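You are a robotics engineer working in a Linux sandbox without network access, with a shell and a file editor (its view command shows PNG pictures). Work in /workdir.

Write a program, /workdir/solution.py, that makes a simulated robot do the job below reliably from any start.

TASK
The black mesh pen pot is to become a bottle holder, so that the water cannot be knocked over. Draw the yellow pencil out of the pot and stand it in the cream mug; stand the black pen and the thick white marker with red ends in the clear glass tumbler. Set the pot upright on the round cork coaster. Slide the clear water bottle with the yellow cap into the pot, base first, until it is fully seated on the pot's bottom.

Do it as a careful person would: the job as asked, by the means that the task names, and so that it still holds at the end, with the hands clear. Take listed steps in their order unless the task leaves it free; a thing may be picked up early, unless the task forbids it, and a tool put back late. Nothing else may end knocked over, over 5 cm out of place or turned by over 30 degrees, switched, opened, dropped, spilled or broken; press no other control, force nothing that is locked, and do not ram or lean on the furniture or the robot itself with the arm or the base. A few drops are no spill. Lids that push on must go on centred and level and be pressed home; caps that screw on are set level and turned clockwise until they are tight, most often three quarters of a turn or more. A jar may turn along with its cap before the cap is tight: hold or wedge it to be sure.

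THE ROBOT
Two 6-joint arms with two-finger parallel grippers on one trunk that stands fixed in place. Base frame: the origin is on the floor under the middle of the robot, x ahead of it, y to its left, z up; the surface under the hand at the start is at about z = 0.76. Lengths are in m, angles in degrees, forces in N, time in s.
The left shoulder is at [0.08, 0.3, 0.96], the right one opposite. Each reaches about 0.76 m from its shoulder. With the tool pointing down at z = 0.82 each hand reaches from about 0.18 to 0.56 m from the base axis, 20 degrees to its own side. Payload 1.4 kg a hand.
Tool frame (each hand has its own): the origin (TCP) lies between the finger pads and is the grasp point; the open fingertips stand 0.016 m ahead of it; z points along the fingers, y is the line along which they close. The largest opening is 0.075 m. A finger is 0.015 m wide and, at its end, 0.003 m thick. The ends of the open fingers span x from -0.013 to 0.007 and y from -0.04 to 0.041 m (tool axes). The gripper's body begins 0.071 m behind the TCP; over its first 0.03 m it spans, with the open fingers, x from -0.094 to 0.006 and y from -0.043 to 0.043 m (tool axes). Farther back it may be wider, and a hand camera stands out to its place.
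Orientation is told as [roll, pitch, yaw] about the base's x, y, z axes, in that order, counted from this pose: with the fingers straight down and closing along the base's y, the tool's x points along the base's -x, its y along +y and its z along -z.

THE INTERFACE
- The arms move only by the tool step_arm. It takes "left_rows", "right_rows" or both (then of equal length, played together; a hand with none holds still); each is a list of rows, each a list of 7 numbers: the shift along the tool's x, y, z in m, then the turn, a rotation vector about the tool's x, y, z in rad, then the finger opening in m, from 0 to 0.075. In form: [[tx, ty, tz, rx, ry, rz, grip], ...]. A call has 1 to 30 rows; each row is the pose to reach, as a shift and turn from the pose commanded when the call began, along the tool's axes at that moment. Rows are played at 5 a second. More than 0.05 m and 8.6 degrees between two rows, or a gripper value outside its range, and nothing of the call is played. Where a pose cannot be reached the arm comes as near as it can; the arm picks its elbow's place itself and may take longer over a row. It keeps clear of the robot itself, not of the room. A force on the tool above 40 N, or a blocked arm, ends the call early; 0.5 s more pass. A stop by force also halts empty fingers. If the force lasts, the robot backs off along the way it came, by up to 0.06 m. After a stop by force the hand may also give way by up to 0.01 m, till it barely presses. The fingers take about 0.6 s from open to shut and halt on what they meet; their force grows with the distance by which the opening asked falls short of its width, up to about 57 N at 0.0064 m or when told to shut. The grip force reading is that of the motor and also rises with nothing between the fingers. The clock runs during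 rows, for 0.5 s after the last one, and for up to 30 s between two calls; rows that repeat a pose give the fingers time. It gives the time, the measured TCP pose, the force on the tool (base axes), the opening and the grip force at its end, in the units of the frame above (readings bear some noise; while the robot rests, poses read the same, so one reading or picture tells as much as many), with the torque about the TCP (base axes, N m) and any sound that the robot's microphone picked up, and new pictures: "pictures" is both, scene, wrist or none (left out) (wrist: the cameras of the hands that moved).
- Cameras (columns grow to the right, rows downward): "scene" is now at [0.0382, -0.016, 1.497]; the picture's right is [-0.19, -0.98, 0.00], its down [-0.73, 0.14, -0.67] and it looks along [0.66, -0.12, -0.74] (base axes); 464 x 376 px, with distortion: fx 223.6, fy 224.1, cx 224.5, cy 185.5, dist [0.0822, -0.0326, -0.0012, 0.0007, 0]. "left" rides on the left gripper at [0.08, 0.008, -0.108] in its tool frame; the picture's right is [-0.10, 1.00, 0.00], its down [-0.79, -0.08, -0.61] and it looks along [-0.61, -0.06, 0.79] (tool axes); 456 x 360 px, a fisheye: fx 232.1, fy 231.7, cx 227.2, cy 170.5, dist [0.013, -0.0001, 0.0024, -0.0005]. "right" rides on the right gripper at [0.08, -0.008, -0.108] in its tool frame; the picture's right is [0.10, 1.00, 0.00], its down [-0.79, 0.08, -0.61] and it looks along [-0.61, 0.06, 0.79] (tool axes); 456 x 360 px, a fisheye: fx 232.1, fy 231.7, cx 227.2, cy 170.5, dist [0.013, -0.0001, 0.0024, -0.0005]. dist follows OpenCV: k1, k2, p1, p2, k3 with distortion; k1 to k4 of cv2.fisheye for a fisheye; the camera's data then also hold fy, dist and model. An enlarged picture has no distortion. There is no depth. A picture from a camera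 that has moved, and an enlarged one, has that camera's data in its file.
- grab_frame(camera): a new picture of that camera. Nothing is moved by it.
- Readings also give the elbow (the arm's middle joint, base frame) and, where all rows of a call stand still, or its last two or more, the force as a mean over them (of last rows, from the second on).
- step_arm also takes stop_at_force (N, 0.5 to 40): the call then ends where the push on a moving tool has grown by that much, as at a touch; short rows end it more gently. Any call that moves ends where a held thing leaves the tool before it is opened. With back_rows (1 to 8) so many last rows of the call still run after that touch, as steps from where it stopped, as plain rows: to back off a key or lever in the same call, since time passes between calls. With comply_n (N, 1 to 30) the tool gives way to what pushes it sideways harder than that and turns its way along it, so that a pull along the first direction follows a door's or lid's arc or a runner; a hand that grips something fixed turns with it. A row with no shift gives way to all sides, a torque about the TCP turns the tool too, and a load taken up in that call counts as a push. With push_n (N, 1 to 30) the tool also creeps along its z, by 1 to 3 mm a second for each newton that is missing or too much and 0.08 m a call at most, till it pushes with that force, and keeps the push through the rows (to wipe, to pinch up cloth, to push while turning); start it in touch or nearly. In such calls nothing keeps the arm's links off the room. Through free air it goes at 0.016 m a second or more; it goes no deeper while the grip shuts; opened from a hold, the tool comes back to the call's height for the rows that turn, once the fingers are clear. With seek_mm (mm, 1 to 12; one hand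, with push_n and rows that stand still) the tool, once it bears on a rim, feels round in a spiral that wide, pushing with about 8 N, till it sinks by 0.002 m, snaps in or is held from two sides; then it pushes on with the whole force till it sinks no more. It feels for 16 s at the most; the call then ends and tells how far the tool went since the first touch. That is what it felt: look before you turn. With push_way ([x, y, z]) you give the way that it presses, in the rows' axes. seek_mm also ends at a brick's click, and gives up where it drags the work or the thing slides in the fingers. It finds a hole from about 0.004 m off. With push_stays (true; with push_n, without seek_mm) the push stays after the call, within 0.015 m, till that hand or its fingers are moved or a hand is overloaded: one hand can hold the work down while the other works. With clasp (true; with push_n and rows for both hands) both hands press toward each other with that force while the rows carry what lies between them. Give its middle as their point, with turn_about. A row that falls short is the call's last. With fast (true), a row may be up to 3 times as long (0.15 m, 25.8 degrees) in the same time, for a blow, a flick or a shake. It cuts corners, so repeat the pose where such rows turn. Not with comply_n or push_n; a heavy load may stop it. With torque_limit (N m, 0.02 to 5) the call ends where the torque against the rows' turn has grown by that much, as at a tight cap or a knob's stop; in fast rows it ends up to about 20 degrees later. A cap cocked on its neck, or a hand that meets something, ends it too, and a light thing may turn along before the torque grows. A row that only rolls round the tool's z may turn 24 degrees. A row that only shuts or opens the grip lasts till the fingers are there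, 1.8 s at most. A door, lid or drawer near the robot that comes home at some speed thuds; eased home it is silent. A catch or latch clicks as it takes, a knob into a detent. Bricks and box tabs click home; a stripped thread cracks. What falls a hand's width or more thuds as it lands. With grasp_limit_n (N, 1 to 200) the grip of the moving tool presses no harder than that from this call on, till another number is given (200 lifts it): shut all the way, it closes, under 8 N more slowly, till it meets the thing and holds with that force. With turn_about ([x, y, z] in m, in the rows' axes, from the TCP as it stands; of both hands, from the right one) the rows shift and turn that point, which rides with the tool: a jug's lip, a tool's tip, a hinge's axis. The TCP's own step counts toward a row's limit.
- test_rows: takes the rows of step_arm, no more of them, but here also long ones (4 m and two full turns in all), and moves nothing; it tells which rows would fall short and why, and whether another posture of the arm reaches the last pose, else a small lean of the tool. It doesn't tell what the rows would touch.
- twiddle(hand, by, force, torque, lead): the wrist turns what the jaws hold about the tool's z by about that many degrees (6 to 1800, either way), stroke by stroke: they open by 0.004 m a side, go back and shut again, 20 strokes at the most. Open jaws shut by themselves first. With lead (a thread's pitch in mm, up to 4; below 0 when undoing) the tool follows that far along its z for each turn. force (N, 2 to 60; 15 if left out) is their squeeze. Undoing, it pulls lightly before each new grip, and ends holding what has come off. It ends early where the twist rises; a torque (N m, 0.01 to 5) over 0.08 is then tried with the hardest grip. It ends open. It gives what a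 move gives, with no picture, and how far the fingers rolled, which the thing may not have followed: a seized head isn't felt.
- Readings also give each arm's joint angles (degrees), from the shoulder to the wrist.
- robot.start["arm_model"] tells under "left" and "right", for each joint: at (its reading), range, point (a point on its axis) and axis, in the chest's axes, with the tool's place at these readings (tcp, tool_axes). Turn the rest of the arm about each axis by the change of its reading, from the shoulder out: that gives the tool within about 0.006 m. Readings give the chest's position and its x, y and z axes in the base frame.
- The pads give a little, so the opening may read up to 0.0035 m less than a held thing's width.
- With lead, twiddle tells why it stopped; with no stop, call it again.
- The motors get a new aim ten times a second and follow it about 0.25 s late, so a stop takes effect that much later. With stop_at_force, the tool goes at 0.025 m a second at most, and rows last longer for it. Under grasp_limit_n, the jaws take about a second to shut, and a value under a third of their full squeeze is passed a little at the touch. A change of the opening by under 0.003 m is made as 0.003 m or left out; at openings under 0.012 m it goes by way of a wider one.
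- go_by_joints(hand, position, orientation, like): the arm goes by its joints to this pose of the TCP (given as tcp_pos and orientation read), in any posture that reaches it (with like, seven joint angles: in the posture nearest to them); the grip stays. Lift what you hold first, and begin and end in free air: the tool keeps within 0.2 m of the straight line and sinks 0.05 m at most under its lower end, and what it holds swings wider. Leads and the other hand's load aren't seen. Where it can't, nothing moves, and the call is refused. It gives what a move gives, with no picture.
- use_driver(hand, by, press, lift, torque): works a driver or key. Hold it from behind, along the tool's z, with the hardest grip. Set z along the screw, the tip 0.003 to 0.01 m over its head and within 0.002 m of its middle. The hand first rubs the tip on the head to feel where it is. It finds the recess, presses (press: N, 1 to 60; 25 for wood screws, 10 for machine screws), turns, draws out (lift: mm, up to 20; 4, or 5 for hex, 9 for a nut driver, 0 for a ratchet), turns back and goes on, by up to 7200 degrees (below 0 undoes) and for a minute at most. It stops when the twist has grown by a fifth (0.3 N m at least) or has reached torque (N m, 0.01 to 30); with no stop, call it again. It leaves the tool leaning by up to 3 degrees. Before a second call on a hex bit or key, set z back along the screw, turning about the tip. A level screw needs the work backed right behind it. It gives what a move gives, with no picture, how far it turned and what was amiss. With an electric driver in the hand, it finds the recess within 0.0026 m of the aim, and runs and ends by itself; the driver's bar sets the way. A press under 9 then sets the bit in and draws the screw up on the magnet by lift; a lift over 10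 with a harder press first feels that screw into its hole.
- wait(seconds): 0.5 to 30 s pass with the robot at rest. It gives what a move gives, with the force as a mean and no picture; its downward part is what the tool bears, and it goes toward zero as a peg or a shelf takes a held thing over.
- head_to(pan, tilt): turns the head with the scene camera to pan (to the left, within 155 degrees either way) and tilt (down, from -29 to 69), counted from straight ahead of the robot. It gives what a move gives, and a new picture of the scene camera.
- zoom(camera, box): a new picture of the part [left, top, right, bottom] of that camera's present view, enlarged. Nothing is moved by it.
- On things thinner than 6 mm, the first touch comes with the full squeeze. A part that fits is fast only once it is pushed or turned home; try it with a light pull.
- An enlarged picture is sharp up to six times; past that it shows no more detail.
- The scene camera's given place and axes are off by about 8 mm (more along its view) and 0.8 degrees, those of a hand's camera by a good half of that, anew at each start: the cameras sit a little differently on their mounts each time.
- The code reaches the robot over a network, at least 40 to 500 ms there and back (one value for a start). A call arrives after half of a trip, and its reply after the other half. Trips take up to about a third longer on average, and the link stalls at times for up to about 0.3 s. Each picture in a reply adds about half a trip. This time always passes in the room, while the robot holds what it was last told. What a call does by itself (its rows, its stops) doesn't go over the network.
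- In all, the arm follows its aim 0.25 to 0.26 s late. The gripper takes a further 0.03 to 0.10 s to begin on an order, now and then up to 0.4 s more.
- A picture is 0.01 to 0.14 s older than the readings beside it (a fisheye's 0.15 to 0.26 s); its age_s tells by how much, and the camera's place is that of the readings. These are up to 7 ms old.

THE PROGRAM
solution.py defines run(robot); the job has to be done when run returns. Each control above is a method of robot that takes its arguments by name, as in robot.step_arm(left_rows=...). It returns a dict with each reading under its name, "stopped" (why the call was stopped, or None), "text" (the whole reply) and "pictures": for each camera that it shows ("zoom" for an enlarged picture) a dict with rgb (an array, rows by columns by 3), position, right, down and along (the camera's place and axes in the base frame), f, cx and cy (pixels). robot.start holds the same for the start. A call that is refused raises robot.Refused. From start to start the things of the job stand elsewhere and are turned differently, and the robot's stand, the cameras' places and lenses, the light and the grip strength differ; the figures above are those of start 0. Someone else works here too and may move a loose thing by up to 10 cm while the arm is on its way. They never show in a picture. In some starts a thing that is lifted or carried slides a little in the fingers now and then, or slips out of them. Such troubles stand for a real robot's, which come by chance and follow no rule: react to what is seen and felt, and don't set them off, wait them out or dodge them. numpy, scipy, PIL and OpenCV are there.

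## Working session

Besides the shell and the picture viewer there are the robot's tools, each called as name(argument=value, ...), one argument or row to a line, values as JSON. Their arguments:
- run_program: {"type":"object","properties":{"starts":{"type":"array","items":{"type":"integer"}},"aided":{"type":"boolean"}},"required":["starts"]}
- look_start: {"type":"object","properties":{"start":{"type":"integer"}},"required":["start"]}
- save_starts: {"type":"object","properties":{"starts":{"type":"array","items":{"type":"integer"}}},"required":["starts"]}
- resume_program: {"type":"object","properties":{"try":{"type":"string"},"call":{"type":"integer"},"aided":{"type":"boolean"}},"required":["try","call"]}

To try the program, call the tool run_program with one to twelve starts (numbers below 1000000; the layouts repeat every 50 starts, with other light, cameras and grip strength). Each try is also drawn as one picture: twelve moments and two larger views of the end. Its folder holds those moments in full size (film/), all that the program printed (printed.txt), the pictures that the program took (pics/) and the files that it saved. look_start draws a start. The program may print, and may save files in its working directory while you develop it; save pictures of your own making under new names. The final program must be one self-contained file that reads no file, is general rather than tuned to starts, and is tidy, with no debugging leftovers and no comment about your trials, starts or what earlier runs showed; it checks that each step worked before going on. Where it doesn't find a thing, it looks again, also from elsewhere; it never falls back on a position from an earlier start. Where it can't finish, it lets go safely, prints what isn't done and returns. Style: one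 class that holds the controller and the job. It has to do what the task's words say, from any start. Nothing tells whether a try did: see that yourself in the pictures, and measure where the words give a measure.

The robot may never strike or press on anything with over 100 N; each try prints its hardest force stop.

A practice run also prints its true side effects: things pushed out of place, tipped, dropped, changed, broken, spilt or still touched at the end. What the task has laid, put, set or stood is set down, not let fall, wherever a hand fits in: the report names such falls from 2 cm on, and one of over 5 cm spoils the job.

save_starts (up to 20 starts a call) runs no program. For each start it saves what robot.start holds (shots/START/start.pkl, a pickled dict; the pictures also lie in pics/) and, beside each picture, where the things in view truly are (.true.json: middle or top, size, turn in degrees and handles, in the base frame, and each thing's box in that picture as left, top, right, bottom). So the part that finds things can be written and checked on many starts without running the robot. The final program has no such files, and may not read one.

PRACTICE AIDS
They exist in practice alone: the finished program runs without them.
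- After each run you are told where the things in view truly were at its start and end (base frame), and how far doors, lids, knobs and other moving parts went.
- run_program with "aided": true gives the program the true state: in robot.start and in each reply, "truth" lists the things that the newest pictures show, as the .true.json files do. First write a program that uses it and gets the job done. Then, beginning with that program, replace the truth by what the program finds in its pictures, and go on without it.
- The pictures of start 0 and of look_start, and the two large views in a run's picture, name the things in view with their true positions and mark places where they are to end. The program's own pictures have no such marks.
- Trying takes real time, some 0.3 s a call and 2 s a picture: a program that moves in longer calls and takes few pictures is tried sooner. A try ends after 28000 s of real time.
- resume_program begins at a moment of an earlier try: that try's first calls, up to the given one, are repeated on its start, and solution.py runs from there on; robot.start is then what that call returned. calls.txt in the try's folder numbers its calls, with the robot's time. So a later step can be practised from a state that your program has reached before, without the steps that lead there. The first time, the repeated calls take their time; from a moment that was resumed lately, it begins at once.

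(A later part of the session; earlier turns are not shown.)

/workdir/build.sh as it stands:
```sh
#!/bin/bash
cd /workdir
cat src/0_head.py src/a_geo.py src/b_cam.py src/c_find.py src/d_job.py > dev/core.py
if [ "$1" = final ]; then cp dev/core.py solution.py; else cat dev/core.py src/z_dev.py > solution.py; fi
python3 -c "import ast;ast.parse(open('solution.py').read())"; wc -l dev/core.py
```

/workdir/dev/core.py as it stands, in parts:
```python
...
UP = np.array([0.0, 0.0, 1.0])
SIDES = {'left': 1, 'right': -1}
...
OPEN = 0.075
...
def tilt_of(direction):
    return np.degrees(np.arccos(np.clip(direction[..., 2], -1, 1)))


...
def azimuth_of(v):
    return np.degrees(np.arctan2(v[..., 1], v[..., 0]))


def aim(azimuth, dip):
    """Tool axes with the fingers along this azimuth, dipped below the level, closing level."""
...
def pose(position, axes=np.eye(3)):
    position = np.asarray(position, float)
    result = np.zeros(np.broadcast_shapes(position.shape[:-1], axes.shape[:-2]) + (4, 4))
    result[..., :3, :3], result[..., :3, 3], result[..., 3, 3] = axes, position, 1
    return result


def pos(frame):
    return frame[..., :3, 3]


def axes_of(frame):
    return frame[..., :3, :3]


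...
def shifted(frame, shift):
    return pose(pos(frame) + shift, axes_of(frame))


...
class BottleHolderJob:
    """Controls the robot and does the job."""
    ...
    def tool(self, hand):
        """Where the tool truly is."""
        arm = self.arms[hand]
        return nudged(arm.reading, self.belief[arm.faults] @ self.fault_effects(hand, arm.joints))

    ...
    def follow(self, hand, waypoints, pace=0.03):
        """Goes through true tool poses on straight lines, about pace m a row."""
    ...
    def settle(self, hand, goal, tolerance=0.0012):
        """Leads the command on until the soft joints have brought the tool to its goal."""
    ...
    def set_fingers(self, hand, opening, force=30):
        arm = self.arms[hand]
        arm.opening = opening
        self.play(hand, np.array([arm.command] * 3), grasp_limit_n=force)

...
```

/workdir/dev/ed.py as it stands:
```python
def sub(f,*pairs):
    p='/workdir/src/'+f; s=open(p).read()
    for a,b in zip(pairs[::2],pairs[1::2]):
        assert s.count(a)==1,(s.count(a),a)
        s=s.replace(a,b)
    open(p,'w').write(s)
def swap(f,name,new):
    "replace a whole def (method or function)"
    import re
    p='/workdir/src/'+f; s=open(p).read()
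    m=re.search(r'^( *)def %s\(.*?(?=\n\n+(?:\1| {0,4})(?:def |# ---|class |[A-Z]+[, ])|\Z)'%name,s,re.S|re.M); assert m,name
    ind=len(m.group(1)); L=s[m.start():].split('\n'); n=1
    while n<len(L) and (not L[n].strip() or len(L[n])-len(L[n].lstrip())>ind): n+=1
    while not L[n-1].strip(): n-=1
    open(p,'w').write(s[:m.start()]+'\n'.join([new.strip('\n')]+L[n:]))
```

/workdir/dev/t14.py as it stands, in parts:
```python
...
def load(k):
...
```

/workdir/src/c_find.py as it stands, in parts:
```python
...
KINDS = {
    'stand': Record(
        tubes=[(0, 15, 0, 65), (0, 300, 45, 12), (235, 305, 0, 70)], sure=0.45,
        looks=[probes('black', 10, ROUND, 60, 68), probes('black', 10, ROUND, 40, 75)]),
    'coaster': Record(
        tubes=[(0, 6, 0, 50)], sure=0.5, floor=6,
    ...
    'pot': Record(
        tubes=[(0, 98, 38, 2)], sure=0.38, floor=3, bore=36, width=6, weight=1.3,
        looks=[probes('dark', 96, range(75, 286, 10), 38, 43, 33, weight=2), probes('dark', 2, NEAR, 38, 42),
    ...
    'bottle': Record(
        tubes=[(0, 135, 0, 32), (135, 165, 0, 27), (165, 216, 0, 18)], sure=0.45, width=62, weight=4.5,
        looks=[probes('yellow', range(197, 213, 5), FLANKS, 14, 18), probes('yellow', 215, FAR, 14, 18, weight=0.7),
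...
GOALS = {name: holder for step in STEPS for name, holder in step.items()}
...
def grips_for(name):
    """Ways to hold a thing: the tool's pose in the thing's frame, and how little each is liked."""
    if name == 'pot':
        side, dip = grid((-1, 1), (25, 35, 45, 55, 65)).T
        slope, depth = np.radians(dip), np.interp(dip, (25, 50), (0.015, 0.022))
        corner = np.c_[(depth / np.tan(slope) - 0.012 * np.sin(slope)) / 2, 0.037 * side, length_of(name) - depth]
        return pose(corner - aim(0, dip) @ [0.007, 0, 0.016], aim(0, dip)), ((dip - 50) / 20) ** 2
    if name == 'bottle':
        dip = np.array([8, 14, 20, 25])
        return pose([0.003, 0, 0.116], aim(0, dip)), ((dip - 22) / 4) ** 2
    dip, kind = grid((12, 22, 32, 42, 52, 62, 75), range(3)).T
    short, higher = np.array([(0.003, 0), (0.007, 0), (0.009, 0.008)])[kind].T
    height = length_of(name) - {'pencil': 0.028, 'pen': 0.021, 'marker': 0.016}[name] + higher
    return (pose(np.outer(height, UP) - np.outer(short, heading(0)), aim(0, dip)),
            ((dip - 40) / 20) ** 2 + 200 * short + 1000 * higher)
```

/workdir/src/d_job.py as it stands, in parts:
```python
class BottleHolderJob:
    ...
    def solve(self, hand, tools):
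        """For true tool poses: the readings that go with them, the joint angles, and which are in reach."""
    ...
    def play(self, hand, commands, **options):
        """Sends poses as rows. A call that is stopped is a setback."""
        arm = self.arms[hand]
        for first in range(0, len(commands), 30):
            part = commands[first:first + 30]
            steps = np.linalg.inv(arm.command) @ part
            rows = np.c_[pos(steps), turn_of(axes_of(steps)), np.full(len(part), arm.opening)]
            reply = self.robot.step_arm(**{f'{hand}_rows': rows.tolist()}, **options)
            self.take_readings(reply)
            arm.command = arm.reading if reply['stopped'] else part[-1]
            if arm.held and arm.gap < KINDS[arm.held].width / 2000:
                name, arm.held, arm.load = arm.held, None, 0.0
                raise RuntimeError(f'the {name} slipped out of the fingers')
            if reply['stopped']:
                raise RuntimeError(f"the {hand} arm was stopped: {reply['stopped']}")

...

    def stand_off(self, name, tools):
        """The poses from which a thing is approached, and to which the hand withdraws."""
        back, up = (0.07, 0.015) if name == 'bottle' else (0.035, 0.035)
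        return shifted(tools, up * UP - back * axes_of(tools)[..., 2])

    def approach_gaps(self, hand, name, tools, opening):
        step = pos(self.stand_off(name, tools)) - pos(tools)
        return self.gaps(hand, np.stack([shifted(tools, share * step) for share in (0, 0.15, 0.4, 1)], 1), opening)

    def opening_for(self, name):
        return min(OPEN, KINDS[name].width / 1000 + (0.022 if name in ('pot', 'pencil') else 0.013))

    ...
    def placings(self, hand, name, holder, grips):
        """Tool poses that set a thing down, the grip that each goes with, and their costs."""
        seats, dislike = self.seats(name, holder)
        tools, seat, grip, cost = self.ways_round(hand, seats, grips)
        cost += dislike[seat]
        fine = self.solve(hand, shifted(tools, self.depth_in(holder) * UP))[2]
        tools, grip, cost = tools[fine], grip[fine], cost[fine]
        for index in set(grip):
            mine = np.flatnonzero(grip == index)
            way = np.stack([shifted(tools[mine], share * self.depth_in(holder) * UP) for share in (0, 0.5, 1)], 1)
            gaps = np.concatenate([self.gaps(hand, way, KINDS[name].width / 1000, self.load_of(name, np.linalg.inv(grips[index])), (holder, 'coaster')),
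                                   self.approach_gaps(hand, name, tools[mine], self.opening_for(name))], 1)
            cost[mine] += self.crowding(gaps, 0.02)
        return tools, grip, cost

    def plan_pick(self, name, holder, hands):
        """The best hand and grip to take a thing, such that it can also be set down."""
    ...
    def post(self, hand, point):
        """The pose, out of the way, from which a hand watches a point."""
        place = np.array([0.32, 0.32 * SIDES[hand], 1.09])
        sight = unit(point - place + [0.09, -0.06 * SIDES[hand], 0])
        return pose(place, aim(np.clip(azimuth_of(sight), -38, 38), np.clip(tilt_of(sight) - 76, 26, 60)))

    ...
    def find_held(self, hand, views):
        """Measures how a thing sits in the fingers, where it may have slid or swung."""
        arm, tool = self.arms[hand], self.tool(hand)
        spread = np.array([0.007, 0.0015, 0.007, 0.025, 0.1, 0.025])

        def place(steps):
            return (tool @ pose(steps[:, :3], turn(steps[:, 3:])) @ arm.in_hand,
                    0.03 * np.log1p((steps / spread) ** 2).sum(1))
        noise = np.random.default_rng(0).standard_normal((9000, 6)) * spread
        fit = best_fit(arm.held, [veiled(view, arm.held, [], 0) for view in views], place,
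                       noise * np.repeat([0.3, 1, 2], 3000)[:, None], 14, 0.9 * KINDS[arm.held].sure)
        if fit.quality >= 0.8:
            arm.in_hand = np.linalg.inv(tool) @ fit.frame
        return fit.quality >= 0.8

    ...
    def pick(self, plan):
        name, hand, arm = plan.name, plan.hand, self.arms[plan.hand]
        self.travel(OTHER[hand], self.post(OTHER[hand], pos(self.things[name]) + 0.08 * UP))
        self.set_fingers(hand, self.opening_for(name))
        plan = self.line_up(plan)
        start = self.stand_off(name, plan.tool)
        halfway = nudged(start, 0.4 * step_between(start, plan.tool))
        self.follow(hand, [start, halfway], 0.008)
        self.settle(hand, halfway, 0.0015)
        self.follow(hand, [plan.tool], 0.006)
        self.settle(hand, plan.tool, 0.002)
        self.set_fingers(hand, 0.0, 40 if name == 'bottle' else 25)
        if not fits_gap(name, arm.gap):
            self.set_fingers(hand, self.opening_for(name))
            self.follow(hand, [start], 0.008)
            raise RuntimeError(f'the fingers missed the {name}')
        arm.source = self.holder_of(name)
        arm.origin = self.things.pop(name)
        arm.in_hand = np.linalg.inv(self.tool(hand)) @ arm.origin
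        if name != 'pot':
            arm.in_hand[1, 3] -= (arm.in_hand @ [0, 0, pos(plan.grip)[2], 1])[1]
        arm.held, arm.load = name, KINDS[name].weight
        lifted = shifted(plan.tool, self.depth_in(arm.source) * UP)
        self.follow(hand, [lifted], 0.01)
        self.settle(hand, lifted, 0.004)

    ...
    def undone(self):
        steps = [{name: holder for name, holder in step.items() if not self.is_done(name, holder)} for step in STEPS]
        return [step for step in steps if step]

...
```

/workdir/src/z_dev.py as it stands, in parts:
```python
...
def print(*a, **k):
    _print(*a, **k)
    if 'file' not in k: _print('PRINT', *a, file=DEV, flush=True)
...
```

View /workdir/view/a.png

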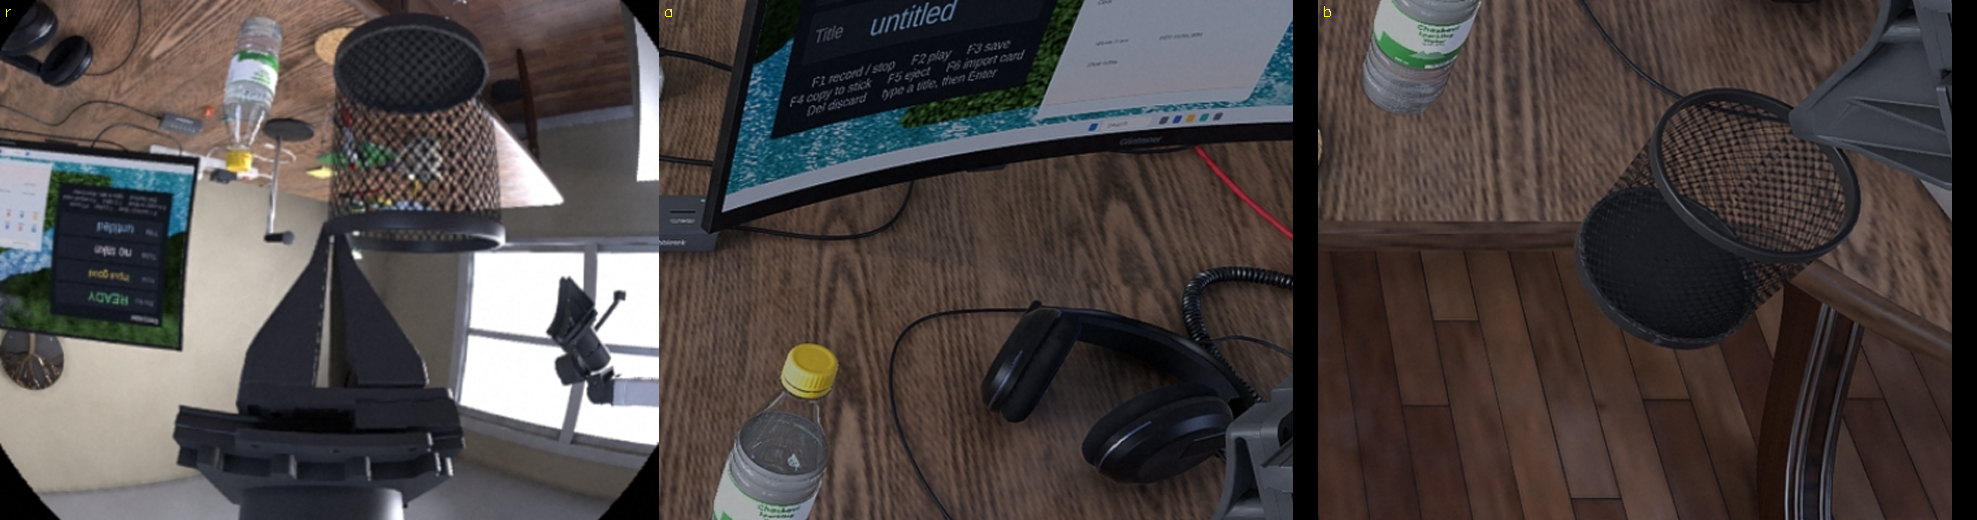

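```bash
cd /workdir && python3 - <<'E'
import pickle
L=pickle.load(open('runs/014_start5/log.pkl','rb'))
s=open('dev/core.py').read()+'''
BELIEF=np.array(%r)
def run(robot):
    import pickle
    st=pickle.load(open('/workdir/shots/5/start.pkl','rb')) if 'arm_model' not in robot.start else robot.start
    robot.start={**st,**robot.start}
    job=BottleHolderJob(robot); job.belief=BELIEF; h='right'; arm=job.arms[h]
    def true():
        r=robot.grab_frame(camera='left'); return [a for a in r['truth'] if a['name']=='pen pot'][0]
    def show():
        t=true()
        return 'h %%.0f z %%.0f tilt %%d gap %%.1f|'%%(1000*(pos(job.tool(h))[2]-t['centre'][2])+49,1000*(t['centre'][2]-0.809),t['tilt'],1000*arm.gap)
    G0=job.tool(h); c0=np.array(true()['centre']); arm.opening=0.028
    for dz,f in ((0,25),(0,25),(0,25),(0,25),(0,10),(0,10),(0,5),(0,50),(-0.008,25),(-0.008,10),(0,25)):
        G=shifted(G0,(np.array(true()['centre'])-c0)*[1,1,0]+dz*UP)
        job.follow(h,[G],0.008); job.settle(h,G,0.002); job.set_fingers(h,0.0,f); out=[show()]
        try:
            arm.load=1.3; job.follow(h,[shifted(G,0.03*UP)],0.01); out.append(show())
            job.follow(h,[shifted(G,0.03*UP+[0,-0.03,0]),shifted(G,0.03*UP+[-0.03,0,0]),shifted(G,0.03*UP)],0.02); out.append(show())
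            job.follow(h,[shifted(G,0.002*UP)],0.005); arm.load=0; job.follow(h,[G],0.003); out.append(show())
        except RuntimeError as e: out.append('SLIP'); arm.load=0
        job.set_fingers(h,0.028)
        print(dz,f,*out)
''' % L['belief'].tolist()
open('solution.py','w').write(s)
E
```

```text
(no output)
```

resume_program(
  try="014_start5",
  call=195,
  aided=true,
)

```text
start 5: the program ran to its end; ended at 465 s after 139 calls; force stops 0; side effects: none; picture: runs/019_start5/film.png
truly, at the start (base frame, m): pencil middle [0.563, 0.015, 0.849], turned 151.0 degrees; mug middle [0.66, 0.236, 0.807], turned -33.0 degrees; marker pen middle [0.537, 0.048, 0.831], turned 17.0 degrees; tumbler middle [0.675, -0.003, 0.806], turned 35.0 degrees; pen middle [0.56, 0.045, 0.835], turned -154.0 degrees; pen pot middle [0.535, 0.031, 0.809], turned -90.0 degrees; coaster middle [0.527, -0.133, 0.763], turned 121.0 degrees; water bottle middle [0.581, -0.251, 0.866], turned -92.0 degrees; lid middle [0.581, -0.251, 0.97], turned -92.0 degrees; control key middle [0.467, -0.639, 0.785], slid to -0.0 (shut 0.0, open 0.004); backtick key middle [0.54, -0.621, 0.792], slid to -0.0 (shut 0.0, open 0.004); tab key middle [0.523, -0.63, 0.79], slid to -0.0 (shut 0.0, open 0.004); caps lock key middle [0.505, -0.636, 0.788], slid to -0.0 (shut 0.0, open 0.004); escape key middle [0.564, -0.616, 0.795], slid to -0.0 (shut 0.0, open 0.004); shift key middle [0.487, -0.645, 0.787], slid to -0.0 (shut 0.0, open 0.004); one key middle [0.544, -0.64, 0.792], slid to -0.0 (shut 0.0, open 0.004)
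truly, at the end (base frame, m): pencil middle [0.646, 0.215, 0.851], turned 87.0 degrees; mug middle [0.66, 0.236, 0.807], turned -33.0 degrees; marker pen middle [0.65, -0.006, 0.839], turned 1.0 degrees; tumbler middle [0.675, -0.003, 0.806], turned 35.0 degrees; pen middle [0.671, 0.01, 0.83], turned -40.0 degrees; pen pot middle [0.501, 0.054, 0.809], turned -74.0 degrees; coaster middle [0.527, -0.133, 0.763], turned 121.0 degrees; water bottle middle [0.581, -0.251, 0.866], turned -92.0 degrees; lid middle [0.581, -0.251, 0.97], turned -92.0 degrees; headphone stand middle [0.86, -0.01, 0.901], turned -90.0 degrees; notebook middle [0.86, 0.23, 0.766], turned -84.0 degrees; memory stick middle [0.9, -0.152, 0.764], turned -103.0 degrees
truly, parts that move: control key slides from 0 (shut) to 4 (open) mm: -0 at the start, -0 to -0 on the way, -0 at the end; backtick key slides from 0 (shut) to 4 (open) mm: -0 at the start, -0 to -0 on the way, -0 at the end; tab key slides from 0 (shut) to 4 (open) mm: -0 at the start, -0 to -0 on the way, -0 at the end; caps lock key slides from 0 (shut) to 4 (open) mm: -0 at the start, -0 to -0 on the way, -0 at the end; escape key slides from 0 (shut) to 4 (open) mm: -0 at the start, -0 to -0 on the way, -0 at the end; shift key slides from 0 (shut) to 4 (open) mm: -0 at the start, -0 to -0 on the way, -0 at the end; one key slides from 0 (shut) to 4 (open) mm: -0 at the start, -0 to -0 on the way, -0 at the end
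0 25 h 93 z 0 tilt 0 gap 5.9| h 109 z 7 tilt 2 gap 2.0| h 109 z 13 tilt 2 gap 2.0| h 107 z 0 tilt 0 gap 2.0|
0 25 h 91 z 0 tilt 0 gap 5.9| h 92 z 22 tilt 0 gap 5.9| h 106 z 16 tilt 6 gap 4.3| h 102 z 4 tilt 6 gap 4.0|
0 25 h 92 z 0 tilt 0 gap 6.3| h 92 z 23 tilt 0 gap 6.3| h 91 z 33 tilt 1 gap 6.3| h 91 z 0 tilt 0 gap 6.3|
0 25 h 92 z 0 tilt 1 gap 6.3| h 92 z 29 tilt 1 gap 6.3| h 90 z 41 tilt 2 gap 6.3| h 91 z 0 tilt 0 gap 6.3|
0 10 h 91 z 1 tilt 2 gap 5.9| h 90 z 32 tilt 2 gap 5.9| h 89 z 43 tilt 3 gap 5.9| h 90 z 5 tilt 2 gap 5.9|
0 10 h 91 z 2 tilt 3 gap 5.9| h 90 z 34 tilt 3 gap 5.9| h 90 z 42 tilt 3 gap 5.9| h 90 z 3 tilt 3 gap 5.9|
0 5 h 92 z 2 tilt 2 gap 5.9| h 93 z 33 tilt 2 gap 5.9| h 92 z 42 tilt 3 gap 5.9| h 92 z 5 tilt 2 gap 5.9|
0 50 h 91 z 1 tilt 1 gap 5.9| h 91 z 32 tilt 2 gap 5.9| h 89 z 44 tilt 2 gap 5.9| h 90 z 2 tilt 1 gap 5.9|
-0.008 25 h 83 z 1 tilt 1 gap 8.3| h 84 z 34 tilt 2 gap 8.3| h 82 z 43 tilt 3 gap 8.3| h 83 z 2 tilt 1 gap 8.3|
-0.008 10 h 87 z 0 tilt 0 gap 7.3| h 86 z 32 tilt 1 gap 7.3| h 84 z 41 tilt 2 gap 7.3| h 86 z 2 tilt 1 gap 7.3|
0 25 h 91 z 1 tilt 1 gap 5.6| h 93 z 29 tilt 4 gap 5.3| h 91 z 39 tilt 5 gap 5.3| h 92 z 2 tilt 3 gap 5.0|
```

```bash
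cd /workdir && python3 - <<'E'
import sys; sys.path.insert(0,'dev')
from ed import *
sub('c_find.py',
"np.interp(dip, (25, 50), (0.015, 0.022))","np.interp(dip, (25, 55), (0.019, 0.032))",
"""        dip = np.array([8, 14, 20, 25])
        return pose([0.003, 0, 0.116], aim(0, dip)), ((dip - 22) / 4) ** 2""",
"""        dip = np.array([10, 20, 30, 40, 50])
        return pose([0.0, 0, 0.197], aim(0, dip)), ((dip - 40) / 15) ** 2""",
"tubes=[(0, 135, 0, 32), (135, 165, 0, 27), (165, 216, 0, 18)], sure=0.45, width=62,",
"tubes=[(0, 135, 0, 32), (135, 165, 0, 27), (165, 216, 0, 18)], sure=0.45, width=31,",
"floor=3, bore=36, width=6,","floor=3, bore=36, width=8,")
sub('d_job.py',
"if arm.held and arm.gap < KINDS[arm.held].width / 2000:","if arm.held and arm.gap < 0.001:",
"""        back, up = (0.07, 0.015) if name == 'bottle' else (0.035, 0.035)
        return shifted(tools, up * UP - back * axes_of(tools)[..., 2])""",
"""        return shifted(tools, 0.035 * (UP - axes_of(tools)[..., 2]))""",
"return min(OPEN, KINDS[name].width / 1000 + (0.022 if name in ('pot', 'pencil') else 0.013))",
"return KINDS[name].width / 1000 + (0.013 if name in ('pen', 'marker') else 0.022)",
"self.set_fingers(hand, 0.0, 40 if name == 'bottle' else 25)","self.set_fingers(hand, 0.0, 30)",
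"spread = np.array([0.007, 0.0015, 0.007, 0.025, 0.1, 0.025])","spread = np.array([0.009, 0.0015, 0.009, 0.025, 0.1, 0.025])",
)
s=open('src/d_job.py').read().replace("stand_off(name, ","stand_off(").replace("def stand_off(self, name, tools)","def stand_off(self, tools)").replace("approach_gaps(hand, name, ","approach_gaps(hand, ").replace("def approach_gaps(self, hand, name, ","def approach_gaps(self, hand, ")
open('src/d_job.py','w').write(s)
E
./build.sh; cat > dev/t31.py <<'E'
# offline plans for pot and bottle on logged states
from show import *
for run in sys.argv[1:]:
    L=load(run); job=BottleHolderJob(Record(start=L['start'])); job.belief=L['belief']
    for h in SIDES:
        a=job.arms[h]; r,j,_=job.solve(h,job.post(h,np.array([.55,0,.8]))[None]); a.reading,a.joints=r[0],j[0]
    for name in ('pot','bottle'):
        for e in L['log']:
            job.things=dict(e.things)
            if len(job.things)==9 and name in job.undone()[0]: break
        else: continue
        p=job.plan_pick(name,GOALS[name],SIDES)
        print(run,name,p.hand,'%.0f'%p.cost,'az %.0f dip %.0f'%(azimuth_of(axes_of(p.tool)[:,2]),tilt_of(axes_of(p.tool)[:,2])-90))
E
python3 dev/t31.py 014_start{0,4,5,6,7,8}
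```

```text
1331 dev/core.py
014_start0 pot right 1 az 48 dip 45
014_start0 bottle right 3 az 8 dip 20
014_start4 pot right 1 az 32 dip 45
014_start4 bottle right 3 az 0 dip 20
014_start5 pot right 1 az 32 dip 45
014_start6 pot right 1 az 48 dip 45
014_start6 bottle right 1 az 0 dip 40
014_start7 pot right 1 az 48 dip 45
014_start7 bottle right 1 az 24 dip 30
014_start8 pot left 2 az -24 dip 35
014_start8 bottle right 3 az 24 dip 20
```

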